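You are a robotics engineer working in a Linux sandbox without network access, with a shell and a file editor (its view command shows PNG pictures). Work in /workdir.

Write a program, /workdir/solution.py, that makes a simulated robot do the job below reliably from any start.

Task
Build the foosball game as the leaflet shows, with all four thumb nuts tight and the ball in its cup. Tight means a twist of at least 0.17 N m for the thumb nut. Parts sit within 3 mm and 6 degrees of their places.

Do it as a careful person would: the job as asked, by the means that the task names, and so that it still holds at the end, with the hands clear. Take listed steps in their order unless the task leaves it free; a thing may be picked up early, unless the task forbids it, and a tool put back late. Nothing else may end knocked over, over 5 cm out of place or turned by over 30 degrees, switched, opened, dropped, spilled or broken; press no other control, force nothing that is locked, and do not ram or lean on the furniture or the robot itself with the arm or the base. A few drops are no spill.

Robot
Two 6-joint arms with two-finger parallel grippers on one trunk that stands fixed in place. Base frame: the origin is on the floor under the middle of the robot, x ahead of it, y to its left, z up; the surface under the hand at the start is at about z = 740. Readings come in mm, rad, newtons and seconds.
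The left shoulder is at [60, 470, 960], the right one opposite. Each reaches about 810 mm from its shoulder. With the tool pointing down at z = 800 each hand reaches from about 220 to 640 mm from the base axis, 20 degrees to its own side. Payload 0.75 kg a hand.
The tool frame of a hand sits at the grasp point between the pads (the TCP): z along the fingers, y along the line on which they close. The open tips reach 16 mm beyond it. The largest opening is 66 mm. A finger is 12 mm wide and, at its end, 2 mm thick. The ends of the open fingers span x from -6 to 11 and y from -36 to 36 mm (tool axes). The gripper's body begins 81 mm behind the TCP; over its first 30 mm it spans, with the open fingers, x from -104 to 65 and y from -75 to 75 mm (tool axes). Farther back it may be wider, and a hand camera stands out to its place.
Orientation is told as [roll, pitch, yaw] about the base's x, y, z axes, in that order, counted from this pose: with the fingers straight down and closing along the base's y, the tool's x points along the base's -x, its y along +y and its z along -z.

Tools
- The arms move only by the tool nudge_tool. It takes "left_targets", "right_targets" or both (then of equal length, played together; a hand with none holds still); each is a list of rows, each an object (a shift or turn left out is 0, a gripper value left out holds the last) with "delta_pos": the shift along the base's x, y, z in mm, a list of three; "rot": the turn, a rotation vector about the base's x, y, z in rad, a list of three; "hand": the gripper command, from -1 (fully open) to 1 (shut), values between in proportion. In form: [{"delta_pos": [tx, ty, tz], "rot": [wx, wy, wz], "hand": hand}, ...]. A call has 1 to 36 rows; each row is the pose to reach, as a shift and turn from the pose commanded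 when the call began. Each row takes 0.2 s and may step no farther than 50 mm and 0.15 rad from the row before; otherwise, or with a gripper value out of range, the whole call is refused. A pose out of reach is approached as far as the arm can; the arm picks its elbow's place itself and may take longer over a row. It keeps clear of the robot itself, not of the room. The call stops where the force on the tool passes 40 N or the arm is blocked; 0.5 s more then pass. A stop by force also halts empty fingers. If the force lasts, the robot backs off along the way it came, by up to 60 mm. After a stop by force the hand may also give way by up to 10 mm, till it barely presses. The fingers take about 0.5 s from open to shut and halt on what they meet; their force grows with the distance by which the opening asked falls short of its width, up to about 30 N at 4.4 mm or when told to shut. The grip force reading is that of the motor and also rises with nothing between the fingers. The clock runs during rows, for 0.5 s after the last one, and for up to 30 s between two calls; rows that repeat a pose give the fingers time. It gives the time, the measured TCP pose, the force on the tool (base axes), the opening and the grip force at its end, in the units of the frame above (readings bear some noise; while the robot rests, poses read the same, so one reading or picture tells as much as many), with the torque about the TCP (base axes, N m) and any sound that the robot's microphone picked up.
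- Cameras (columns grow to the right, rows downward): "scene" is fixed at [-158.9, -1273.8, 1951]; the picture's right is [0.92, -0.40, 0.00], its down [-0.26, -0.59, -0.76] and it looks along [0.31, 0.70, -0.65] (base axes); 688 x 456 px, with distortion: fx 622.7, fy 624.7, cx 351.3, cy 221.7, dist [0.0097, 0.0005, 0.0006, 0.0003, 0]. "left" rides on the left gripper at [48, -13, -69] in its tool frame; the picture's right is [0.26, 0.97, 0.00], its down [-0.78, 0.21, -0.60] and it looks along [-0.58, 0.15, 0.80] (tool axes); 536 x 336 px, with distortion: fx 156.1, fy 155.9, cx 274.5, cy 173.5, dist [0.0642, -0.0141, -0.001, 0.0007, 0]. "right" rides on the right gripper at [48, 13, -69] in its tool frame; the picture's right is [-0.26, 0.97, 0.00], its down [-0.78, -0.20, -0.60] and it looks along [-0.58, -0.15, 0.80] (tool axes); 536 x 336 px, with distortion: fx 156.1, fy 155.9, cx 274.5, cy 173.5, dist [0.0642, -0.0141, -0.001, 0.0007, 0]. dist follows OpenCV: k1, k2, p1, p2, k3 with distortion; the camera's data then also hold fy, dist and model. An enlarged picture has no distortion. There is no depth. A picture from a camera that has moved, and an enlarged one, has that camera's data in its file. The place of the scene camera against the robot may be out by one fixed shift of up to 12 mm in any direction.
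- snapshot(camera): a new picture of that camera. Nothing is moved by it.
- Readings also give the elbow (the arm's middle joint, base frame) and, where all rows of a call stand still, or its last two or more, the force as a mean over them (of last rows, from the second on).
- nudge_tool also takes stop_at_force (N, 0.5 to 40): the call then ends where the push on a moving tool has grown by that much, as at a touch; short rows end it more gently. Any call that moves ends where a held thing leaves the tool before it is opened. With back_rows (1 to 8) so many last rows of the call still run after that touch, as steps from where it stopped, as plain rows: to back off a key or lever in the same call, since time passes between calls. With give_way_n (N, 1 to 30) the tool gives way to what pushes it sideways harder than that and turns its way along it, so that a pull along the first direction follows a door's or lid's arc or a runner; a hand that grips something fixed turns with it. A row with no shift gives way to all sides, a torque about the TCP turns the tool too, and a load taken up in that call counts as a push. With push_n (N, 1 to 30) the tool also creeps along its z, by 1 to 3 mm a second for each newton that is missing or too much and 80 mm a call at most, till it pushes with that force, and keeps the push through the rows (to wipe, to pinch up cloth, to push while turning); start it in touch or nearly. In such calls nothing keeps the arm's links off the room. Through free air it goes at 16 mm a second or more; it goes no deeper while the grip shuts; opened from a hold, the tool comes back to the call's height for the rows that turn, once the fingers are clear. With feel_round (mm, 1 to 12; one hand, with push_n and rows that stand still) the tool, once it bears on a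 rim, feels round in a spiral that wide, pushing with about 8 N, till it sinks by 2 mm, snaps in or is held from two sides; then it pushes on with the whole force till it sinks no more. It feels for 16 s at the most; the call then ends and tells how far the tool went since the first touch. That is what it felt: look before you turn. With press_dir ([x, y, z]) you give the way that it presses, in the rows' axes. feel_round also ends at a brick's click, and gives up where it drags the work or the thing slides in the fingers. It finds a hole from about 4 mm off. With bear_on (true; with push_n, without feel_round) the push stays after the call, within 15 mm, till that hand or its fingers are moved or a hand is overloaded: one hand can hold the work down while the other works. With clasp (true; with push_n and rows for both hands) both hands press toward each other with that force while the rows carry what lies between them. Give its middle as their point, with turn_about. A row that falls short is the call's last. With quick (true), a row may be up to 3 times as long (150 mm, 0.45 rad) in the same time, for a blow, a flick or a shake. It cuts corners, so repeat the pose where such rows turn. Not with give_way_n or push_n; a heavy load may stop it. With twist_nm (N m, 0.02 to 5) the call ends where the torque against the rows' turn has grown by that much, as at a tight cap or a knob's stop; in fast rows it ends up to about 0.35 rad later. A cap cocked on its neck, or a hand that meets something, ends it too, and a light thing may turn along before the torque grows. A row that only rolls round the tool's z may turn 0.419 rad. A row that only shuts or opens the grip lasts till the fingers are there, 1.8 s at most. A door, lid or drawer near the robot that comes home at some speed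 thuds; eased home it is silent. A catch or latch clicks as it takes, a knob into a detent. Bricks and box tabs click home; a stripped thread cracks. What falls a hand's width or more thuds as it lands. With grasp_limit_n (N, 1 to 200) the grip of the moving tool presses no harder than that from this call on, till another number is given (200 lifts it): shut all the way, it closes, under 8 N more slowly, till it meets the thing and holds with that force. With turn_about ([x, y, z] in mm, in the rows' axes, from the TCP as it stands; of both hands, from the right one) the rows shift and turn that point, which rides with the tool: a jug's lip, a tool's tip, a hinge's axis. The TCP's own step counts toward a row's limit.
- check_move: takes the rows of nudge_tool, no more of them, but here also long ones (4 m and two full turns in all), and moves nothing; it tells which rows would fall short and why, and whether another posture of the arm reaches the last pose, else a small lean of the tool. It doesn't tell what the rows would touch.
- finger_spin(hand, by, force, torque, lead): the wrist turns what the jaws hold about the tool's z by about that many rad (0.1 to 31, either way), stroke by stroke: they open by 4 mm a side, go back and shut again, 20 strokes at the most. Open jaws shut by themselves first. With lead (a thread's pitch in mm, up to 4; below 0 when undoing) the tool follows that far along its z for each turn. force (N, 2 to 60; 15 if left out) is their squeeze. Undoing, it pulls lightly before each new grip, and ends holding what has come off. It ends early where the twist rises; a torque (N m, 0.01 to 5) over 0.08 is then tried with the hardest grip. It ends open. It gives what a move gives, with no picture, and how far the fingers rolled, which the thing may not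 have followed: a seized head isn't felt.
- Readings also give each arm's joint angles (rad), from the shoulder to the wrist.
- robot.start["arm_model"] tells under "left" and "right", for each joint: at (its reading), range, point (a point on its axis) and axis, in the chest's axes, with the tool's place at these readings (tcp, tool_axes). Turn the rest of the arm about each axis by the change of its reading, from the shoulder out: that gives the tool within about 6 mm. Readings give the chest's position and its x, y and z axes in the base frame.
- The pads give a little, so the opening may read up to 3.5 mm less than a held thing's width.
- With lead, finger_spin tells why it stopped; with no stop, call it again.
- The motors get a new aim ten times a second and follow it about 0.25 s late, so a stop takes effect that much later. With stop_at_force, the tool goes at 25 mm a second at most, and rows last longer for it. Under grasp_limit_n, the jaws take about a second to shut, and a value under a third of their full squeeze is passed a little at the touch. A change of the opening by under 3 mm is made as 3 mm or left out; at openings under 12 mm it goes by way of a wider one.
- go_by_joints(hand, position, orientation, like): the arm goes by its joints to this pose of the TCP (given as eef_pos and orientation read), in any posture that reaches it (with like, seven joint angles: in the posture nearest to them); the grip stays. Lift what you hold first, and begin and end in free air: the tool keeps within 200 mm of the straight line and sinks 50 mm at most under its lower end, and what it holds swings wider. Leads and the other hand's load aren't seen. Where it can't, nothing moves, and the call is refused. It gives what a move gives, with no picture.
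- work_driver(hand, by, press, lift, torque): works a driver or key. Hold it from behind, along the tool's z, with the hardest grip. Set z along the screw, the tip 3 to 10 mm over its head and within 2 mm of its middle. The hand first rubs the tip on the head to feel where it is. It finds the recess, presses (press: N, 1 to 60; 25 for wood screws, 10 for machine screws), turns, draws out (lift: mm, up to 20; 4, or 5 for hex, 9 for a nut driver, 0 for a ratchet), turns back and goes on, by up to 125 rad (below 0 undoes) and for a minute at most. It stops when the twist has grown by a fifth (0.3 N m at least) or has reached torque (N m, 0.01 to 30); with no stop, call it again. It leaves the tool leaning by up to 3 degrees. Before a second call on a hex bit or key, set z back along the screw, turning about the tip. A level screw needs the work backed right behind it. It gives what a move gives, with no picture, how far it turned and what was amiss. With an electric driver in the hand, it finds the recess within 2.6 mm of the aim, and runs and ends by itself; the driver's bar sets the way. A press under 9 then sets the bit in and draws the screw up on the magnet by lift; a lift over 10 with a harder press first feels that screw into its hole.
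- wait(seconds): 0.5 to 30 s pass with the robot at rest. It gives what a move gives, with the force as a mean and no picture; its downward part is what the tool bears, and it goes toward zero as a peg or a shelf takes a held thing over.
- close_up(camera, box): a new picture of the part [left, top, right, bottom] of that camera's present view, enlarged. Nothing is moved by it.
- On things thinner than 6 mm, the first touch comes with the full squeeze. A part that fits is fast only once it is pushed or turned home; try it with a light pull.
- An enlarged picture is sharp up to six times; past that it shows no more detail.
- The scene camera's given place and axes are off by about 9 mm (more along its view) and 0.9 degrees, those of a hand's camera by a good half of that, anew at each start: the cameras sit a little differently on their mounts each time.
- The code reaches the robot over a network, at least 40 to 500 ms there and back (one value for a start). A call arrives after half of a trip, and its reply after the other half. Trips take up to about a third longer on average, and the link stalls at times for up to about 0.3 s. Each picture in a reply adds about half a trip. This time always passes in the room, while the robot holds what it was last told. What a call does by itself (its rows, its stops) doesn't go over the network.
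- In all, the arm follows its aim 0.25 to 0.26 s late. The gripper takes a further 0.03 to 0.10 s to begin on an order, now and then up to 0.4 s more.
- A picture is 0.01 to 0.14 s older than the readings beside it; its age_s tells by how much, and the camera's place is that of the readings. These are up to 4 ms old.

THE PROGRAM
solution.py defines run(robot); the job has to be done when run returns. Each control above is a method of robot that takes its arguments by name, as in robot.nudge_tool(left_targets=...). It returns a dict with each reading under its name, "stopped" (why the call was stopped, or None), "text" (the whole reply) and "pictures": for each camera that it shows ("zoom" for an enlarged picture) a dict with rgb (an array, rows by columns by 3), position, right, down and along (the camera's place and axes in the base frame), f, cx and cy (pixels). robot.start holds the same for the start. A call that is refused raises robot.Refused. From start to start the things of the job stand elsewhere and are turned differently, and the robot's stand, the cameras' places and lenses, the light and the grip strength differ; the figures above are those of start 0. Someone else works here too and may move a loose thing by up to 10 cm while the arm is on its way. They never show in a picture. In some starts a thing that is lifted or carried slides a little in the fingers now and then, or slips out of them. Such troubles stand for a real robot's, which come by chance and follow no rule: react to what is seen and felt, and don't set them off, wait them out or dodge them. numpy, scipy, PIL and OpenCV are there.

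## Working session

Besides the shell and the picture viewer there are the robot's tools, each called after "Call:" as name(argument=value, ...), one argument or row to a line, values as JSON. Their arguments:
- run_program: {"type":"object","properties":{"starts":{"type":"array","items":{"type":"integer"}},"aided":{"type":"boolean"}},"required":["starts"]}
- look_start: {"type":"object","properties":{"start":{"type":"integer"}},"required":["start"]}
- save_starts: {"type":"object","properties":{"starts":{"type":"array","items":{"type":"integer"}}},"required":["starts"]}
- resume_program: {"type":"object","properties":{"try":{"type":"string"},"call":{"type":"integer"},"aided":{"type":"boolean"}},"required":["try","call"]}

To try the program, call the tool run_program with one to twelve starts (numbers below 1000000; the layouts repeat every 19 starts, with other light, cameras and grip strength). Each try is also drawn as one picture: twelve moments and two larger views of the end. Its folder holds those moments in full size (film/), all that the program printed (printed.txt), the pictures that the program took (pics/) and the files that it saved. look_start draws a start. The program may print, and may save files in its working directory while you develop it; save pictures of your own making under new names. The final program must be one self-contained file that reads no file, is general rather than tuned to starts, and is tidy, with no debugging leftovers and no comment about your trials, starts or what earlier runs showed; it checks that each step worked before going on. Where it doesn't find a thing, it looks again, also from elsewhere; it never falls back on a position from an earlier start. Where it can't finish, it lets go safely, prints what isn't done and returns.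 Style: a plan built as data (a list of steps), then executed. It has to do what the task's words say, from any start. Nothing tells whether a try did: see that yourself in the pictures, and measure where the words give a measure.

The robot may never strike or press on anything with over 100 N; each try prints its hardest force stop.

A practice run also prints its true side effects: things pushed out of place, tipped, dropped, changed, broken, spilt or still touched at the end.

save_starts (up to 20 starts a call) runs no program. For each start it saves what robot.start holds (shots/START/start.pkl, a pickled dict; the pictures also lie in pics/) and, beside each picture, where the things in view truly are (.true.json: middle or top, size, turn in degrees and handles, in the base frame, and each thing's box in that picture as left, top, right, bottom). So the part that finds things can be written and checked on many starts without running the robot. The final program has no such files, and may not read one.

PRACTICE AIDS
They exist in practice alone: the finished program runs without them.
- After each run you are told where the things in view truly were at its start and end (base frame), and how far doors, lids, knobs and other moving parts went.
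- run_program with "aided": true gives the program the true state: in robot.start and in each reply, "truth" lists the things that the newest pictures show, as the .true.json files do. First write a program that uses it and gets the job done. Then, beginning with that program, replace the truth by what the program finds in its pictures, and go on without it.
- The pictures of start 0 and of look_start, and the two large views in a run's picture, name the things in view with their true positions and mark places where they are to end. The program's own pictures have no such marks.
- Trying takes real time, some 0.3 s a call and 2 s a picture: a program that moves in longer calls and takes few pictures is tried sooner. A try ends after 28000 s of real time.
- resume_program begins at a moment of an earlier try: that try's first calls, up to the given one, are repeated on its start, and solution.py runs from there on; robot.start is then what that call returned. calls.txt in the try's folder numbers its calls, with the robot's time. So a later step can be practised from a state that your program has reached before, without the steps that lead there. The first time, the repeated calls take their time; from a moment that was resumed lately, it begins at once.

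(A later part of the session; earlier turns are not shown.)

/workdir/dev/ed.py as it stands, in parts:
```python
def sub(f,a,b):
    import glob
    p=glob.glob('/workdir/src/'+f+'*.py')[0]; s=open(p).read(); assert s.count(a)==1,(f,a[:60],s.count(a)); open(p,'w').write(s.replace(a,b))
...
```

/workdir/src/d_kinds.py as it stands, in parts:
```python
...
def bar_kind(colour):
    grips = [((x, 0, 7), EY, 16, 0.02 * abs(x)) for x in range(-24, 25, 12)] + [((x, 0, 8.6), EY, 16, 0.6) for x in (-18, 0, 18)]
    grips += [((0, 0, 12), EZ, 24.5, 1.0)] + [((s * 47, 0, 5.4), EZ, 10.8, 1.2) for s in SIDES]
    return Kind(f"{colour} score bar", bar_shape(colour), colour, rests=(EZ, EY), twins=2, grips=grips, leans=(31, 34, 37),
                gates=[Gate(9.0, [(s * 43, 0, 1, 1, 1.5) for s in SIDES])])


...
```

```bash
cd /workdir; python3 - <<'E'
exec(open('/workdir/dev/ed.py').read())
sub('d','leans=(31, 34, 37)','leans=(31, 34)')
E
cat dev/build.py; cat src/a_geometry.py src/b_solids.py src/c_parts.py
```

```text
"""builds the self-contained solution from src"""
import glob,re,ast,sys
text=''.join(open(f).read() for f in sorted(glob.glob('/workdir/src/*.py')))
lines=[l for l in text.split('\n') if not l.strip().startswith('record(')]
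text='\n'.join(lines)
tree=ast.parse(text)
assert 'record(' not in text
# unused names
names={}
for n in ast.walk(tree):
    if isinstance(n,ast.Name) and isinstance(n.ctx,ast.Load): names[n.id]=1
    if isinstance(n,ast.Attribute) and isinstance(n.ctx,ast.Load): names[n.attr]=1
for n in ast.walk(tree):
    if isinstance(n,(ast.FunctionDef,ast.ClassDef)) and n.name not in names and not n.name.startswith('__') and n.name!='run': print('unused def',n.name)
    if isinstance(n,ast.Attribute) and isinstance(n.ctx,ast.Store) and n.attr not in names: print('unused attr',n.attr)
    if isinstance(n,(ast.Import,ast.ImportFrom)):
        for a in n.names:
            if (a.asname or a.name) not in names: print('unused import',a.name)
    if isinstance(n,ast.FunctionDef):
        loads={x.id for x in ast.walk(n) if isinstance(x,ast.Name) and isinstance(x.ctx,ast.Load)}
        st={x.id for x in ast.walk(n) if isinstance(x,ast.Name) and isinstance(x.ctx,ast.Store)}|{a.arg for a in n.args.args}
        for v in st-loads-{'_','self','cls'}: print('unused local',n.name,v)
for n in tree.body:
    if isinstance(n,ast.Assign):
        for x in ast.walk(n):
            if isinstance(x,ast.Name) and isinstance(x.ctx,ast.Store) and x.id not in names: print('unused const',x.id)
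print(len(lines),'lines, longest',max(map(len,lines)))
open(sys.argv[1] if len(sys.argv)>1 else '/workdir/solution.py','w').write(text)
"""Builds the table-top foosball game of the leaflet.

Every part is known as a small 3D model. The hand cameras fit these models to
the edges in their pictures, which tells where things lie and where the hands
truly are. The job is a list of steps (PLAN); each is planned from what is seen,
carried out and checked. Lengths are in mm, poses are 4 x 4 matrices.
"""
import contextlib
import functools
import itertools
import math
from collections import Counter

import cv2
import numpy as np
from scipy.ndimage import distance_transform_edt, maximum_filter1d
from scipy.spatial import ConvexHull
from scipy.spatial.transform import Rotation

# ---------------------------------------------------------------- poses

EX, EY, EZ = np.eye(3)
DOWN = np.diag([-1.0, 1.0, -1.0])
DEG = math.pi / 180


def unit(v):
    v = np.asarray(v, float)
    return v / np.maximum(np.linalg.norm(v, axis=-1, keepdims=True), 1e-12)


def norm(v):
    return float(np.linalg.norm(v))


def wrap(angle):
    return (angle + math.pi) % (2 * math.pi) - math.pi


def turn(vector):
    """The rotation matrix of a rotation vector."""
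    return cv2.Rodrigues(np.asarray(vector, float))[0]


def turn_vector(matrix):
    return Rotation.from_matrix(matrix[:3, :3]).as_rotvec()


def swing(a, b):
    """The shortest rotation that takes direction a to direction b."""
    axis = np.cross(a, b)
    if norm(axis) < 1e-9 and np.dot(a, b) < 0:
        return turn(math.pi * unit(np.cross(a, [0.3, 0.5, 0.8])))
    return turn(unit(axis) * math.atan2(norm(axis), np.dot(a, b)))


def pose(position=(0, 0, 0), rotation=None):
    result = np.eye(4)
    result[:3, 3] = position
    if rotation is not None:
        result[:3, :3] = rotation
    return result


def flat_pose(x, y, z, yaw=0.0):
    return pose((x, y, z), turn(EZ * yaw))


def inverse(p):
    return pose(-p[:3, :3].T @ p[:3, 3], p[:3, :3].T)


def apply(p, points):
    return np.asarray(points, float) @ p[:3, :3].T + p[:3, 3]


def shifted(p, shift):
    return pose(p[:3, 3] + shift, p[:3, :3])


def moved(p, twist):
    """The pose turned about its own origin by twist[:3] and shifted by twist[3:]."""
    return pose(p[:3, 3] + twist[3:], turn(twist[:3]) @ p[:3, :3])


def difference(a, b):
    """The twist that moves pose b to pose a."""
    return np.r_[turn_vector(a[:3, :3] @ b[:3, :3].T), a[:3, 3] - b[:3, 3]]


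def between(a, b, share):
    return moved(a, difference(b, a) * share)


def yaw_of(p):
    return math.atan2(p[1, 0] - p[0, 1], p[0, 0] + p[1, 1])


def levelled(p, height=None):
    """The pose with its z upright; its x keeps its heading."""
    return flat_pose(*p[:2, 3], p[2, 3] if height is None else height, math.atan2(p[1, 0], p[0, 0]))


def turns_from(poses, p):
    """By what angle each of some poses is turned against a pose."""
    return np.arccos(np.clip(((poses[..., :3, :3] * p[:3, :3]).sum((-1, -2)) - 1) / 2, -1, 1))


def grid(*axes):
    """All combinations of these coordinates, as rows."""
    return np.stack(np.meshgrid(*axes, indexing="ij"), -1).reshape(-1, len(axes)).astype(float)


def block(low, high):
    """The eight corners of a box."""
    return grid(*zip(low, high))


def spins(count):
    """Evenly spaced turns about z, as poses."""
    return np.array([flat_pose(0, 0, 0, 2 * math.pi * k / count) for k in range(count)])


def spread(turns, shifts, axes=None, about=(0, 0, 0)):
    """The covariance of a twist: standard turns (degrees) and shifts along given axes.

    The turns are about the point that lies at the offset `about` from the pose's origin.
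    """
    axes = np.eye(3) if axes is None else axes[:3, :3]
    w = (axes * np.broadcast_to(turns, 3) * DEG).T
    v = (axes * np.broadcast_to(shifts, 3)).T
    modes = np.block([[w, np.cross(about, w)], [np.zeros((3, 3)), v]])
    return modes.T @ modes

# ---------------------------------------------------------------- solids

COLOURS = {
    "table": (146, 94, 57), "wood": (150, 95, 52), "board": (156, 122, 72), "pitch": (48, 100, 44),
    "red": (165, 48, 42), "blue": (64, 97, 155), "white": (230, 220, 203), "black": (50, 47, 43),
    "rail": (54, 66, 48), "steel": (150, 143, 133), "brass": (150, 108, 30), "yellow": (202, 165, 43),
    "skin": (225, 170, 130), "finger": (54, 52, 50), "net": (165, 155, 140), "hole": (16, 15, 14), "bore": (16, 15, 14)}
MATERIAL = {name: index for index, name in enumerate(COLOURS)}
FACES = 26
SAMPLE_STEP = 1.5
CORNER, SIDE, RING, LINE = range(4)


class Solid:
    """A convex piece: its planes, and samples of the edges that a picture may show of it.

    An edge sample is a row: point, tangent, two normals, radius of the rounding, kind, number.
    """

    def __init__(self, material, corners, normals, edges):
        self.material = MATERIAL[material]
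        self.corners = np.asarray(corners, float)
        normals = np.resize(normals, (FACES, 3))
        self.planes = np.c_[normals, (self.corners @ normals.T).max(0)]
        self.centre = (self.corners.min(0) + self.corners.max(0)) / 2
        self.radius = np.linalg.norm(self.corners - self.centre, axis=1).max()
        self.edges = np.vstack(edges)

    def placed(self, place):
        """A copy at a pose that is turned about z only."""
        rows = self.edges.copy()
        rows[:, :3] = apply(place, rows[:, :3])
        rows[:, 3:12] = (rows[:, 3:12].reshape(-1, 3) @ place[:3, :3].T).reshape(-1, 9)
        return Solid(list(MATERIAL)[self.material], apply(place, self.corners), self.planes[:, :3] @ place[:3, :3].T, [rows])


def edge_rows(points, tangent, first, second, radius, kind):
    count = len(points)
    vectors = [np.broadcast_to(v, (count, 3)) for v in (tangent, first, second)]
    return np.column_stack([points, *vectors, np.full(count, radius), np.full(count, kind),
                            np.arange(count) - count // 2])


def straight_edge(a, b, first, second, radius, kind):
    a, b = np.asarray(a, float), np.asarray(b, float)
    length = norm(b - a)
    count = int((length - 2 * radius * (kind == CORNER)) / SAMPLE_STEP)
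    along = (np.arange(max(count, 0)) - (count - 1) / 2) * SAMPLE_STEP
    return edge_rows((a + b) / 2 + along[:, None] * unit(b - a), unit(b - a), first, second, radius, kind)


def around(radius):
    angles = np.linspace(0, 2 * math.pi, max(12, 4 * int(math.pi * radius / SAMPLE_STEP / 2)), endpoint=False)
    return np.cos(angles)[:, None], np.sin(angles)[:, None]


def hull(material, corners, rounding=0.0):
    corners = np.asarray(corners, float)
    shell = ConvexHull(corners)
    normals = shell.equations[:, :3]
    edges = []
    for face, neighbours in enumerate(shell.neighbors):
        for other in neighbours:
            if other > face and normals[face] @ normals[other] < 0.999:
                a, b = corners[np.intersect1d(shell.simplices[face], shell.simplices[other])]
                edges.append(straight_edge(a, b, normals[face], normals[other], rounding, CORNER))
    return Solid(material, corners, np.unique(normals.round(6), axis=0), edges)


def box(material, xs, ys, zs, rounding=0.0):
    return hull(material, list(itertools.product(xs, ys, zs)), rounding)


def cylinder(material, a, b, radius, rounding=0.0, rims=True):
    a, b = np.asarray(a, float), np.asarray(b, float)
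    axis = unit(b - a)
    u, v = swing(EZ, axis).T[:2]
    angles = np.linspace(0, 2 * math.pi, FACES - 2, endpoint=False)[:, None]
    ring = np.cos(angles) * u + np.sin(angles) * v
    edges = [straight_edge(a + rounding * axis, b - rounding * axis, side * axis, axis, radius, SIDE)
             for side in (-1, 1)]
    cos, sin = around(radius)
    out = cos * u + sin * v
    for end, normal in ((a, -axis), (b, axis)) if rims else ():
        edges.append(edge_rows(end + radius * out, np.cross(axis, out), out, normal, rounding, CORNER))
    return Solid(material, np.vstack([a + radius * ring, b + radius * ring]), np.vstack([ring, axis, -axis]), edges)


def sphere(material, centre, radius):
    out = unit([p for p in itertools.product((-1, 0, 1), repeat=3) if any(p)])
    cos, sin = around(radius)
    rim = edge_rows(np.tile(centre, (len(cos), 1)), EZ, cos * EX + sin * EY, EZ, radius, RING)
    return Solid(material, np.asarray(centre) + radius * out, out, [rim])


def painted_line(points, width):
    return np.vstack([straight_edge(a, b, EZ, EZ, width, LINE) for a, b in zip(points, points[1:])])


def painted_circle(centre, radius, width):
    cos, sin = around(radius)
    return edge_rows(centre + radius * (cos * EX + sin * EY), cos * EY - sin * EX, EZ, EZ, width, LINE)


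class Shape:
    """A rigid thing made of solids."""

    def __init__(self, solids, lines=()):
        self.solids, self.lines = solids, lines
        self.planes = np.array([s.planes for s in solids])
        self.centres = np.array([s.centre for s in solids])
        self.radii = np.array([s.radius for s in solids])
        self.materials = np.array([s.material for s in solids])
        self.corners = np.vstack([s.corners for s in solids])
        self.edges = np.vstack([s.edges for s in solids] + list(lines))
        self.low, self.high = self.corners.min(0), self.corners.max(0)
        self.middle, self.reach = (self.low + self.high) / 2, np.linalg.norm(self.corners, axis=1).max()
        self.slender = np.ptp(self.corners[:, 0]) > 4 * np.ptp(self.corners[:, 1:], axis=0).max()

    def cast(self, origin, rays):
        """For unit rays from an origin: the distance, material and normal of the first hit."""
        offsets = self.centres - origin
        along = rays @ offsets.T
        ray, solid = np.nonzero((offsets ** 2).sum(1) - along ** 2 < self.radii ** 2)
        room = (self.planes[..., 3] - self.planes[..., :3] @ origin)[solid]
        slope = np.einsum("nfk,nk->nf", self.planes[solid, :, :3], rays[ray])
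        meet = room / np.where(np.abs(slope) < 1e-9, 1e-9, slope)
        entries = np.where(slope <= -1e-9, meet, -np.inf)
        face, enter = entries.argmax(1), entries.max(1)
        hit = np.nonzero((enter < np.where(slope > -1e-9, meet, np.inf).min(1)) & (enter > 0))[0]
        hit = hit[np.argsort(-enter[hit])]
        distance, material, normal = np.full(len(rays), np.inf), np.zeros(len(rays), int), np.zeros((len(rays), 3))
        distance[ray[hit]] = enter[hit]
        material[ray[hit]] = self.materials[solid[hit]]
        normal[ray[hit]] = self.planes[solid[hit], face[hit], :3]
        return distance, material, normal

    def clearance(self, points, limit):
        """How far each point lies outside the shape, up to a limit."""
        result = np.full(len(points), float(limit))
        near = np.nonzero(((points > self.low - limit) & (points < self.high + limit)).all(1))[0]
        squares = ((points[near, None] - self.centres) ** 2).sum(2)
        point, solid = np.nonzero(squares < (self.radii + limit) ** 2)
        planes = self.planes[solid]
        outside = np.einsum("nfk,nk->nf", planes[..., :3], points[near[point]]) - planes[..., 3]
        np.minimum.at(result, near[point], outside.max(1))
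        return result


def cast(bodies, origin, rays):
    """First hits of rays among (shape, pose) pairs; what misses them all counts as table."""
    distance, material = np.full(len(rays), np.inf), np.full(len(rays), MATERIAL["table"])
    normal, owner = np.tile(EZ, (len(rays), 1)), np.full(len(rays), -1)
    for index, (shape, place) in enumerate(bodies):
        offset = place[:3, 3] - origin
        near = np.nonzero(offset @ offset - (rays @ offset) ** 2 < shape.reach ** 2)[0]
        if len(near):
            d, m, n = shape.cast(-offset @ place[:3, :3], rays[near] @ place[:3, :3])
            closer = d < distance[near]
            near = near[closer]
            distance[near], material[near], owner[near] = d[closer], m[closer], index
            normal[near] = n[closer] @ place[:3, :3].T
    return distance, material, normal, owner


def from_above(shape, place, points):
    """The height and material of a shape over points (x, y); -inf where it is not."""
    eye = np.r_[points.mean(0), 2e5]
    rays = unit(np.c_[points, np.full(len(points), place[2, 3])] - eye)
    distance, material, _ = shape.cast(apply(inverse(place), eye), rays @ place[:3, :3])
    return eye[2] + distance * rays[:, 2], material


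# ---------------------------------------------------------------- the parts

TABLE = 740.0
BOARD = 8.0
WALL_TOP, PITCH_LEVEL, POCKET_FLOOR, ROD_LEVEL, CUP_FLOOR = 82.0, 28.0, 25.0, 73.7, 56.4
STUD, STUD_TOP, PIN_TOP = (70.0, 79.0), 103.0, 91.0
RAIL_HEIGHT, RAIL_TOP, BALL_RADIUS = 12.0, 94.0, 9.0
SIDES = (-1, 1)


def cabinet_shape():
    """x runs to the blue end, the cup hangs on the -y side, the origin is on the table."""
    top, pitch = WALL_TOP, PITCH_LEVEL
    solids = [box("pitch", (-135.3, 135.3), (-73, 73), (24, pitch)), box("wood", (-135, 135), (-73, 73), (16, 24)),
              box("wood", (-13.3, 13.3), (-111.7, -108.2), (53, 63.5), 0.6),
              box("wood", (-13.3, 13.3), (-88.5, -84), (53, 63.5), 0.6),
              box("wood", (-13.3, 13.3), (-111.7, -84), (53, CUP_FLOOR), 0.6)]
    lines = [painted_line([(0, -73, pitch), (0, 73, pitch)], 1.2), painted_circle(EZ * pitch, 24, 1.2)]
    cuts = [-147] + [x + s * 4.35 for x in (-105, -35, 35, 105) for s in SIDES] + [147]
    for s in SIDES:
        wall = (s * 72.9, s * 85)
        solids += [box("wood", (-147, 147), wall, (15.6, 70.6), 1.0),
                   box("red" if s < 0 else "blue", (s * 102.45, s * 135.3), (-29.4, 29.4), (27, pitch + 0.05)),
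                   box("wood", (s * 135, s * 174.4), (-33.3, 33.3), (18, POCKET_FLOOR), 1.0),
                   box("wood", (s * 168.5, s * 174.4), (-33.3, 33.3), (23, 33.6), 1.0),
                   box("wood", (s * 9.8, s * 13.3), (-111.7, -84), (53, 63.5), 0.6)]
        for a, b in zip(cuts[::2], cuts[1::2]):
            profile = ((a, 68), (b, 68), (a, top - 2.2), (b, top - 2.2), (a + 2.2, top), (b - 2.2, top))
            solids.append(hull("wood", [(x, y, z) for y in wall for x, z in profile], 0.5))
        lines.append(painted_line([(s * x, y, pitch) for x, y in
                                   ((135, 46.65), (83.7, 46.65), (83.7, -46.65), (135, -46.65))], 1.2))
        for t in SIDES:
            stud = np.array([s * STUD[0], t * STUD[1], 0])
            solids += [box("wood", (s * 134.8, s * 147), (t * 27.7, t * 76), (15.6, top), 1.0),
                       box("wood", (s * 145, s * 174.4), (t * 27.5, t * 33.3), (23, 33.6), 1.0),
                       box("wood", (s * 122, s * 147), (t * 60, t * 85), (0, 16), 1.0),
                       cylinder("steel", stud + EZ * (top - 1), stud + EZ * STUD_TOP, 3.05, 1.0),
                       cylinder("brass", (s * 141, t * 43, top - 1), (s * 141, t * 43, PIN_TOP), 2.55, 2.0)]
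    return Shape(solids, lines)


def goal_shape():
    """Open toward -x."""
    solids = [box("white", (-16, 16), (-27, 27), heights, 0.6) for heights in ((0, 3), (47, 50))]
    solids.append(box("net", (14, 15.5), (-24, 24), (3, 47)))
    for s in SIDES:
        solids.append(box("net", (-13, 13), (s * 25, s * 26.5), (3, 47)))
        solids += [box("white", (t * 13, t * 16), (s * 24, s * 27), (1, 49), 0.6) for t in SIDES]
    return Shape(solids)


def nut_shape():
    return Shape([cylinder("black", EZ * 4.8, EZ * 16, 12.2, 0.2), cylinder("brass", EZ * 0, EZ * 4.8, 7.7, 0.2),
                  cylinder("hole", EZ * -0.05, EZ * 16.05, 3.25)])


def bar_shape(colour):
    """Along x."""
    solids = [box(colour, (-54, 54), (-8, 8), (0, 10.8), 0.8), cylinder("steel", (-33, 0, 19.5), (33, 0, 19.5), 1.2)]
    for s in SIDES:
        solids += [box(colour, (s * 30.8, s * 34.8), (-2.6, 2.6), (10, 25), 0.6),
                   cylinder("bore", (s * 43, 0, -0.05), (s * 43, 0, 10.85), 3.0)]
    solids += [cylinder("white", (x - 3.9, 0, 19.5), (x + 3.9, 0, 19.5), 5, 3.8) for x in range(-18, 19, 9)]
    return Shape(solids)


def rail_shape():
    return Shape([box("rail", (-147, 147), (-9, 9), (0, RAIL_HEIGHT), 0.8)]
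                 + [cylinder("bore", (s * STUD[0], 0, -0.05), (s * STUD[0], 0, RAIL_HEIGHT + 0.05), 3.4) for s in SIDES])


def rod_shape(colour, men):
    """Along x with the handle at -x; the origin is on the axis, between the bumpers."""
    solids = [cylinder("steel", EX * -107, EX * 111, 3.25, 0.3), cylinder(colour, EX * -159, EX * -107, 8.3, 1.5)]
    solids += [cylinder("black", EX * (s * 54.2), EX * (s * 60.6), 6.55, 1.0) for s in SIDES]
    for x in men:
        solids += [box(colour, (x - 8.75, x + 8.75), (-5.8, 5.8), (-13.5, 8.1), 2.0),
                   box("white", (x - 7, x + 7), (-5.05, 5.05), (-24.3, -12.5), 1.5),
                   box(colour, (x - 4.45, x + 4.45), (-3.6, 3.6), (-37.5, -23.5), 1.0),
                   box("black", (x - 4.9, x + 4.9), (-4.25, 4.25), (-41.8, -37.1), 1.0), sphere("skin", (x, 0, 14.3), 6)]
    return Shape(solids)


RAIL_RESTS = (43.0, 87.0)


def tray_shape():
    solids = [box("board", (-160, 160), (-109, 109), (0, BOARD), 0.5), box("board", (124, 146), (-51, -29), (7, 13), 0.5)]
    solids += [box("board", (s * 89, s * 101), (33, 98), (7, 16), 0.5) for s in SIDES]
    solids += [cylinder("board", (x, y, 7), (x, y, 20), 2.2) for x in (-128, -83) for y in (-12, -68)]
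    return Shape(solids)


def rack_shape():
    return Shape([box("board", (-160, 160), (-108, 108), (0, BOARD), 0.5)]
                 + [box("board", (s * 71, s * 81), (-100, 100), (7, 61), 0.5) for s in SIDES])


def leaflet_shape():
    """It faces -x and leans back on a flat foot; the origin is under its lower edge."""
    return Shape([hull("white", [(x + d, y, z) for x, z in ((0, 1), (140, 266)) for y in (-210, 210) for d in (0, 4)]),
                  box("net", (4, 190), (-210, 210), (0, 2))])


def finger_shape(margin=0.0):
    """The finger on the +y side, with its tip's inner face at y = 0."""
    m = margin
    return Shape([hull("finger", [(x, y, 16 + m) for x in (-2.2 - m, 7.6 + m) for y in (-m, 1.7 + m)]
                       + [(x, y, -44) for x in (-21.4 - m, 20.5 + m) for y in (4.7 - m, 25 + m)])])


CABINET = cabinet_shape()
FINGER, FINGER_SHADOW = finger_shape(), finger_shape(1.5)
```

```bash
cd /workdir; cat src/e_vision.py src/i_calibration.py
```

```text
# ---------------------------------------------------------------- pictures

def features(rgb):
    """Red against green, blue against green, and brightness, all as logarithms."""
    r, g, b = np.moveaxis(np.log(np.asarray(rgb, np.float32) + 10), -1, 0)
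    return np.stack([r - g, b - g, (r + g + b) / 5], -1)


LOOKS, SHADED = (features(light * np.array(list(COLOURS.values()))) for light in (1.0, 0.5))


class View:
    """One picture, without distortion, and the pose of its camera (x right, y down, z along)."""

    def __init__(self, picture):
        rgb = np.asarray(picture["rgb"])
        self.f, self.centre = float(picture["f"]), np.array([picture["cx"], picture["cy"]], float)
        self.size = np.array(rgb.shape[1::-1])
        if np.any(picture.get("dist", 0)):
            given = np.array([[self.f, 0, self.centre[0]], [0, picture.get("fy", self.f), self.centre[1]], [0, 0, 1]])
            wanted = np.array([[self.f, 0, self.centre[0]], [0, self.f, self.centre[1]], [0, 0, 1]])
            maps = cv2.initUndistortRectifyMap(given, np.asarray(picture["dist"], float), None, wanted,
                                               tuple(self.size), cv2.CV_32FC1)
            rgb = cv2.remap(rgb, *maps, cv2.INTER_LINEAR, borderMode=cv2.BORDER_REPLICATE)
        self.rgb = rgb
        self.image = features(cv2.GaussianBlur(rgb.astype(np.float32), (0, 0), 0.7))
        axes = np.array([picture["right"], picture["down"], picture["along"]], float).T
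        self.pose = pose(picture["position"], Rotation.from_matrix(axes).as_matrix())
        self.fingers, self.tint = [], np.zeros(3)

    @property
    def eye(self):
        return self.pose[:3, 3]

    def project(self, points):
        x, y, depth = np.moveaxis((points - self.eye) @ self.pose[:3, :3], -1, 0)
        scale = self.f / np.maximum(depth, 1.0)
        return np.stack([x * scale + self.centre[0], y * scale + self.centre[1]], -1), depth

    def rays(self, pixels):
        flat = (np.asarray(pixels, float) - self.centre) / self.f
        return unit(np.concatenate([flat, np.ones(flat.shape[:-1] + (1,))], -1) @ self.pose[:3, :3].T)

    def on_level(self, pixels, height):
        rays = self.rays(pixels)
        return self.eye + rays * ((height - self.eye[2]) / np.minimum(rays[..., 2:], -0.02))

    def shows(self, pixels, margin=2):
        return ((pixels > margin) & (pixels < self.size - 1 - margin)).all(-1)

    def may_show(self, points, reach):
        """Whether anything within some reach of these points is in the picture."""
        pixels, depth = self.project(points)
        return self.shows(pixels, -1.5 * reach * self.f / np.maximum(depth, 1.0)[..., None])

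    def sample(self, pixels):
        pixels = np.asarray(pixels, np.float32)
        return cv2.remap(self.image, pixels[..., 0], pixels[..., 1], cv2.INTER_LINEAR, borderMode=cv2.BORDER_REPLICATE)

    def blockers(self):
        return [(shape, self.pose @ place) for shape, place in self.fingers]


class Outline:
    """The edge points of a shape that a view should show, and how each should look."""

    def __init__(self, view, shape, place, others=(), most=500):
        self.view = view
        rows = shape.edges
        eye = apply(inverse(place), view.eye)
        point, tangent, first, second = rows[:, 0:3], rows[:, 3:6].copy(), rows[:, 6:9], rows[:, 9:12]
        radius, kind, number = rows[:, 12:13], rows[:, 13], rows[:, 14].astype(int)
        sight = eye - point
        facing_first, facing_second = (sight * first).sum(1) > 0, (sight * second).sum(1) > 0
        across = unit(np.cross(tangent, sight))

        middle = unit(first + second)
        outward = across * np.sign((across * middle).sum(1, keepdims=True))
        outward = np.where((facing_first & facing_second)[:, None], middle, outward)
        inset = (first + second) / (1 + (first * second).sum(1, keepdims=True) + 1e-6)
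        seen = np.where((kind == CORNER)[:, None], point + radius * (outward - inset), point)

        curved = (kind == SIDE) | (kind == RING)
        toward = unit(sight - (kind == SIDE)[:, None] * tangent * (sight * tangent).sum(1, keepdims=True))
        u = unit(np.cross(toward, [0.36, 0.48, 0.8]))
        outward = np.where((kind == RING)[:, None], first[:, :1] * u + first[:, 1:2] * np.cross(toward, u),
                           np.cross(first, toward))
        sine = np.clip(radius / np.maximum((sight * toward).sum(1, keepdims=True), 1e-6), 0, 1)
        seen = np.where(curved[:, None], point + radius * (outward * np.sqrt(1 - sine ** 2) + toward * sine), seen)
        tangent[kind == RING] = np.cross(toward, outward)[kind == RING]
        sharp = np.where(curved[:, None], seen, point)

        pixel, depth = view.project(apply(place, seen))
        step = view.project(apply(place, seen + tangent * SAMPLE_STEP))[0] - pixel
        length = np.linalg.norm(step, axis=1)
        keep = (curved | facing_first | facing_second) & (depth > 20) & view.shows(pixel) & (length > 0.08)
        spacing = max(3.0, length[keep].sum() / (2.5 * most))
        keep &= number % np.ceil(spacing / np.maximum(length, 0.08)).astype(int) == 0
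        seen, sharp, pixel, depth, kind = seen[keep], apply(place, sharp[keep]), pixel[keep], depth[keep], kind[keep]
        normal = unit(step[keep]) @ np.array([[0.0, 1.0], [-1.0, 0.0]])
        width = radius[keep, 0] * view.f / depth

        count = len(seen)
        base = view.project(sharp)[0]
        aside = normal * np.where(curved[keep], 1.5 + 0.12 * width, 1.5)[:, None]
        rays = view.rays(np.vstack([base, base - aside, base + aside]))
        bodies = [(shape, place)] + list(others) + view.blockers()
        distance, material, facing, owner = (v.reshape((3, count) + v.shape[1:]) for v in cast(bodies, view.eye, rays))
        own = np.linalg.norm(sharp - view.eye, axis=1)
        slack = np.where(curved[keep], 0.8 + 0.6 * radius[keep, 0], 0.6)
        hidden = ((owner[1:] != 0) & (distance[1:] < own - 4)).any(0)
        change = LOOKS[material[2]] - LOOKS[material[1]]
        contrast = np.linalg.norm(change, axis=1)
        crease = ((facing[1] * facing[2]).sum(1) < 0.8) & (width < 4)
        stepped = np.abs(np.minimum(distance[1], 1e4) - np.minimum(distance[2], 1e4)) > 12
        keep = (distance[0] > own - slack) & ~hidden & ((contrast > 0.3) | crease | stepped | (kind == LINE))

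        self.points, self.normal, self.width = seen[keep], normal[keep], width[keep]
        self.leeway = np.hypot(1.2, 0.25 * view.f / depth[keep])
        bore = (material[1:, keep] == MATERIAL["bore"]).any(0)
        self.line, self.plain = kind[keep] == LINE, ((contrast[keep] <= 0.3) | bore) & (kind[keep] != LINE)
        change = np.where(self.line[:, None], LOOKS[MATERIAL["white"]] - LOOKS[MATERIAL["pitch"]], change[keep])
        contrast = np.maximum(np.linalg.norm(change, axis=1), 1e-6)
        self.direction = change / contrast[:, None]
        self.expected = np.select([self.plain, self.line], [0.12, np.clip(self.width / 5, 0.1, 0.5)], 0.45 * contrast)
        mirroring = (kind == SIDE) & (material[1:] == MATERIAL["steel"]).any(0)
        self.weight = np.select([bore, mirroring[keep], self.plain], [1.0, 0.12, 0.3], 1.0)

    def __len__(self):
        return len(self.points)

    def profiles(self, place, radius):
        """How much the picture looks like each edge, at whole pixels along its normal."""
        pixel = self.view.project(apply(place, self.points))[0]
        gap = np.where(self.line, np.maximum(1.8, self.width), 1.2)[:, None, None]
        centres = pixel[:, None] + np.arange(-radius, radius + 1)[:, None] * self.normal[:, None]
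        along = (self.normal @ np.array([[0.0, -1.2], [1.2, 0.0]]))[:, None]
        before, here, after = (
            (self.view.sample(centres + side * gap * self.normal[:, None] + along)
             + self.view.sample(centres + side * gap * self.normal[:, None] - along)) / 2 for side in (-1, 0, 1))
        change = np.where(self.line[:, None, None], here - (before + after) / 2, after - before)
        response = np.einsum("nsk,nk->ns", change, self.direction)
        response[self.plain] = np.linalg.norm(change[self.plain], axis=2) - 0.02
        return np.maximum(response / self.expected[:, None], 0) * self.view.shows(centres, 1)

    def slopes(self, place):
        """How far each point moves along its normal, in pixels, for each part of a twist."""
        view = self.view
        world = apply(place, self.points)
        pixel, depth = view.project(world)
        back = -(self.normal * (pixel - view.centre)).sum(1, keepdims=True)
        gradient = np.hstack([self.normal * view.f, back]) @ view.pose[:3, :3].T / depth[:, None]
        return np.hstack([np.cross(world - place[:3, 3], gradient), gradient])

    def matches(self, place, radius):
        """The offset of the best edge near each point, and its strength from 0 to 1."""
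        profile = self.profiles(place, radius + 1)
        inner = profile[:, 1:-1]
        peak = (inner >= profile[:, :-2]) & (inner > profile[:, 2:])
        nearness = np.exp(-0.5 * (np.arange(-radius, radius + 1) / (0.8 * radius)) ** 2)
        best = (np.tanh(inner) * peak * nearness).argmax(1)
        rows = np.arange(len(best))
        low, top, high = (profile[rows, best + k] for k in range(3))
        fine = np.clip((high - low) / np.maximum(2 * (2 * top - low - high), 1e-6), -0.5, 0.5)
        return best - radius + fine, np.clip(1.6 * top - 0.3, 0, 1) * peak[rows, best]


class Fit:
    """A fitted pose; `share` of its `count` expected edge points were found, and `weakest` in the worst view."""

    def __init__(self, place, share=0.0, count=0.0, weakest=0.0, information=None):
        self.pose, self.share, self.count, self.weakest = place, share, count, weakest
        self.information = np.zeros((6, 6)) if information is None else information


def search(outlines, place, root, offset):
    """The best node of a grid over the doubt that is left, and the doubt that remains after it."""
    slopes = np.vstack([o.slopes(place) for o in outlines]) @ root
    values, vectors = np.linalg.eigh(slopes.T @ slopes / len(slopes))
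    sizes = np.sqrt(np.maximum(values, 1e-9))
    step = 1.5
    while np.prod(2 * np.floor(2.2 * sizes / step + 0.3) + 1) > 4000:
        step *= 1.15
    halves = np.floor(2.2 * sizes / step + 0.3)
    nodes = np.stack(np.meshgrid(*[np.arange(-h, h + 1) * step / s for h, s in zip(halves, sizes)]), -1).reshape(-1, 6)
    nodes = nodes[(nodes ** 2).sum(1) < 9] @ vectors.T
    radius = int(min(3 * norm(sizes) + step + 2, 110))
    profiles = np.vstack([np.minimum(o.profiles(place, radius), 1) * o.weight[:, None] for o in outlines])
    profiles = maximum_filter1d(profiles, 2 * int(step * 0.6) + 1, axis=1)
    profiles = cv2.blur(profiles.astype(np.float32), (2 * int(step * 0.5) + 1, 1))
    index = np.clip(np.rint(nodes @ slopes.T).astype(int) + radius, 0, 2 * radius)
    score = profiles[np.arange(len(slopes)), index].mean(1) - 0.006 * ((nodes + offset) ** 2).sum(1)
    return root @ nodes[score.argmax()], root @ vectors * np.minimum(1, 0.7 * step / sizes), norm(np.minimum(sizes, step))


def slid(outlines, place, doubt):
    """The best-looking pose along a slender thing's length, on which most of its edges are silent."""
    size = math.sqrt(place[:3, 0] @ doubt[3:, 3:] @ place[:3, 0])

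    def score(x):
        there = place @ pose(EX * x)
        return sum(np.minimum(o.profiles(there, 1).max(1), 1) @ o.weight for o in outlines) - 0.4 * (x / size) ** 2

    return place @ pose(EX * max(np.linspace(-3.5, 3.5, 2 * int(7 * min(size, 5)) + 3) * size, key=score))


def fit(views, shape, start, doubt, others=(), most=450):
    """Fits a shape to the edges in the views, from a start pose whose twist has the covariance `doubt`."""
    doubt = doubt + spread(0.01, 0.01)
    prior, first_root = np.linalg.inv(doubt), np.linalg.cholesky(doubt)
    place, root = start, first_root
    views = [view for view in views if view.may_show(start[:3, 3], shape.reach)]

    def look(points):
        found = (Outline(view, shape, place, others, points) for view in views)
        return [o for o in found if len(o) >= 4]

    for _ in range(4):
        outlines = look(min(most, 220))
        if not outlines:
            return Fit(start)
        twist, root, left = search(outlines, place, root, np.linalg.solve(first_root, difference(place, start)))
        place = moved(place, twist)
        if left < 4.5:
            break
    for stage, (radius, scale) in enumerate(((5, 2.0), (4, 1.2), (3, 0.8), (3, 0.6))):
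        if stage % 2 == 0:
            outlines = look(most)
            if not outlines:
                return Fit(start)
        if stage == 1 and shape.slender:
            place = slid(outlines, place, doubt)
        offset, strength = np.hstack([o.matches(place, radius) for o in outlines])
        slopes = np.vstack([o.slopes(place) for o in outlines])
        trust = np.hstack([o.weight for o in outlines])
        gain = min(1.0, 40 / max((trust * strength).sum(), 1)) / 0.5 ** 2
        twist, away = np.zeros(6), difference(place, start)
        for _ in range(4):
            weight = gain * trust * strength / (1 + ((offset - slopes @ twist) / scale) ** 2)
            information = slopes.T @ (slopes * weight[:, None])
            twist = np.linalg.solve(information + prior, slopes.T @ (weight * offset) - prior @ away)
        place = moved(place, twist)
    found = strength * np.exp(-0.5 * ((offset - slopes @ twist) / np.hstack([o.leeway for o in outlines])) ** 2)
    parts = zip(np.split(found, np.cumsum([len(o) for o in outlines])), outlines)
    weakest = min((part @ o.weight + 3) / (o.weight.sum() + 3) for part, o in parts)
    return Fit(place, float(found @ trust / trust.sum()), float(trust.sum()), float(weakest), information)


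# ---------------------------------------------------------------- where the hands truly are

STANCES = ((0, 0, 0, 300), (-75, 15, -25, 300), (-150, 0, 20, 250), (0, 30, 0, 330), (75, 15, 25, 300), (150, 0, -20, 250))


def tint_of(view, cabinet):
    """How much the cabinet's colours in a view differ from the usual ones."""
    pixels = grid(np.arange(4, view.size[0] - 4, 6), np.arange(4, view.size[1] - 4, 6))
    _, shown, normal, owner = cast([(CABINET, cabinet)] + view.blockers(), view.eye, view.rays(pixels))
    gaps = view.sample(pixels[None])[0] - LOOKS[shown]
    tops = [(owner == 0) & (normal[:, 2] > 0.7) & (shown == MATERIAL[name]) for name in ("pitch", "wood")]
    return np.mean([np.median(gaps[top], axis=0) if top.any() else np.zeros(3) for top in tops], axis=0)


class Calibration:
    """Finds both arms' errors from sightings of the resting cabinet and of the hands' own fingers."""

    def __init__(self, arms, cabinet):
        self.arms, self.cabinet, self.sightings = arms, cabinet, []
        self.tints = {arm: [] for arm in arms}

    def add(self, arm, view, found, fingers=False):
        offset = arm.tool[:3, 3] - found.pose[:3, 3]
        floor = spread(0.3, 0.3) if fingers else spread(0.1, 0.4, about=offset)
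        weight = np.linalg.inv(np.linalg.inv(found.information + np.eye(6) * 1e-6) + floor)
        self.sightings.append((arm, view.read, inverse(view.pose) @ found.pose, weight, fingers))
        for _ in range(3):
            self.improve()

    def improve(self):
        size = len(ERROR_SIZES)
        prior = np.r_[np.tile(ERROR_SIZES, 2), 1.0, 200.0, 200.0] ** -2
        normal, pull = np.diag(prior), -prior * np.r_[self.arms[0].errors, self.arms[1].errors, 0, 0, 0]
        for arm, read, seen, weight, fingers in self.sightings:
            tool = arm.tool_at(read)
            place = tool @ arm.mount @ seen
            levers, slopes = arm.levers(read, place[:3, 3]), np.zeros((6, len(prior)))
            if fingers:
                levers[:, :15] = 0
            else:
                slopes[2:5, -3:] = -np.eye(3)
            first = size * self.arms.index(arm)
            slopes[:, first:first + size] = levers
            miss = difference(tool if fingers else self.cabinet, place)
            trusted = slopes.T @ weight / (1 + miss @ weight @ miss / 40)
            normal, pull = normal + trusted @ slopes, pull + trusted @ miss
        doubt = np.linalg.inv(normal)
        change = doubt @ pull
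        for index, arm in enumerate(self.arms):
            part = slice(size * index, size * index + size)
            arm.errors, arm.error_doubt = arm.errors + change[part], doubt[part, part]
        self.cabinet = moved(self.cabinet, np.r_[0, 0, change[-3:], 0])
        self.cabinet_doubt = np.zeros((6, 6))
        self.cabinet_doubt[2:5, 2:5] = doubt[-3:, -3:]

    def sight_cabinet(self, arm, extra=0.0):
        view = arm.look(apply(self.cabinet, CABINET.corners))
        doubt = 2 * arm.doubt(self.cabinet[:3, 3]) + extra + (self.cabinet_doubt if self.sightings else 0)
        found = fit([view], CABINET, self.cabinet, doubt)
        record("cabinet", view, [(CABINET, found.pose)], share=found.share)
        if found.share > 0.5 and found.count > 60:
            self.add(arm, view, found)
            self.tints[arm].append(tint_of(view, found.pose))
            arm.tint = np.median(self.tints[arm], axis=0)
        return found

    def sight_fingers(self, arm):
        halves = [apply(place, FINGER.corners) for _, place in arm.fingers()]
        pair = Shape([hull("finger", corners) for corners in halves])
        tips = np.vstack(halves)
        view = arm.look(apply(arm.tool, tips * [1, 1.15, 0] + EZ * np.where(tips[:, 2:] > 0, 30, -12)))
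        view.fingers = []
        levers = arm.levers(arm.read, arm.tool[:3, 3])[:, 15:]
        found = fit([view], pair, arm.tool, 2 * levers @ arm.error_doubt[15:, 15:] @ levers.T + spread(0.3, 0.7))
        record("fingers", view, [(pair, found.pose)], share=found.share)
        if found.share > 0.35:
            self.add(arm, view, found, fingers=True)
        return found

    def stance(self, arm, roll, lean, side, distance):
        """A pose from which the camera faces the cabinet; it leans farther where the reach demands."""
        target = apply(self.cabinet, EZ * 50)
        target = target + 50 * unit((arm.link.shoulder - target) * [1, 1, 0])
        x, y, _ = target - arm.link.shoulder
        ahead = arm.mount[:3, 3] + distance * unit([-0.32, 0.05 * arm.sign, 0.95])
        for tilt in range(lean, 62, 4):
            rotation = turn(EZ * math.atan2(y, x)) @ turn(EX * side * DEG) @ turn(-EY * tilt * DEG) @ turn(EZ * roll * DEG) @ DOWN
            tool = pose(target - rotation @ ahead, rotation)
            if arm.room(tool) > 15:
                return tool
        return None

    def measure(self, arm):
        """Looks at the cabinet from several stances, then at the fingers; tells whether that was enough."""
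        before = len(self.sightings)
        for tool in filter(lambda t: t is not None, (self.stance(arm, *stance) for stance in STANCES)):
            arm.sweep(tool)
            self.sight_cabinet(arm, 0.0 if self.sightings else spread((0, 0, 3), (15, 15, 0)))
        for opening in (OPEN, 25.0):
            arm.grip(opening)
            self.sight_fingers(arm)
        arm.grip(OPEN)
        fingers = [sighting[-1] for sighting in self.sightings[before:]]
        return any(fingers) and fingers.count(False) >= 4
```

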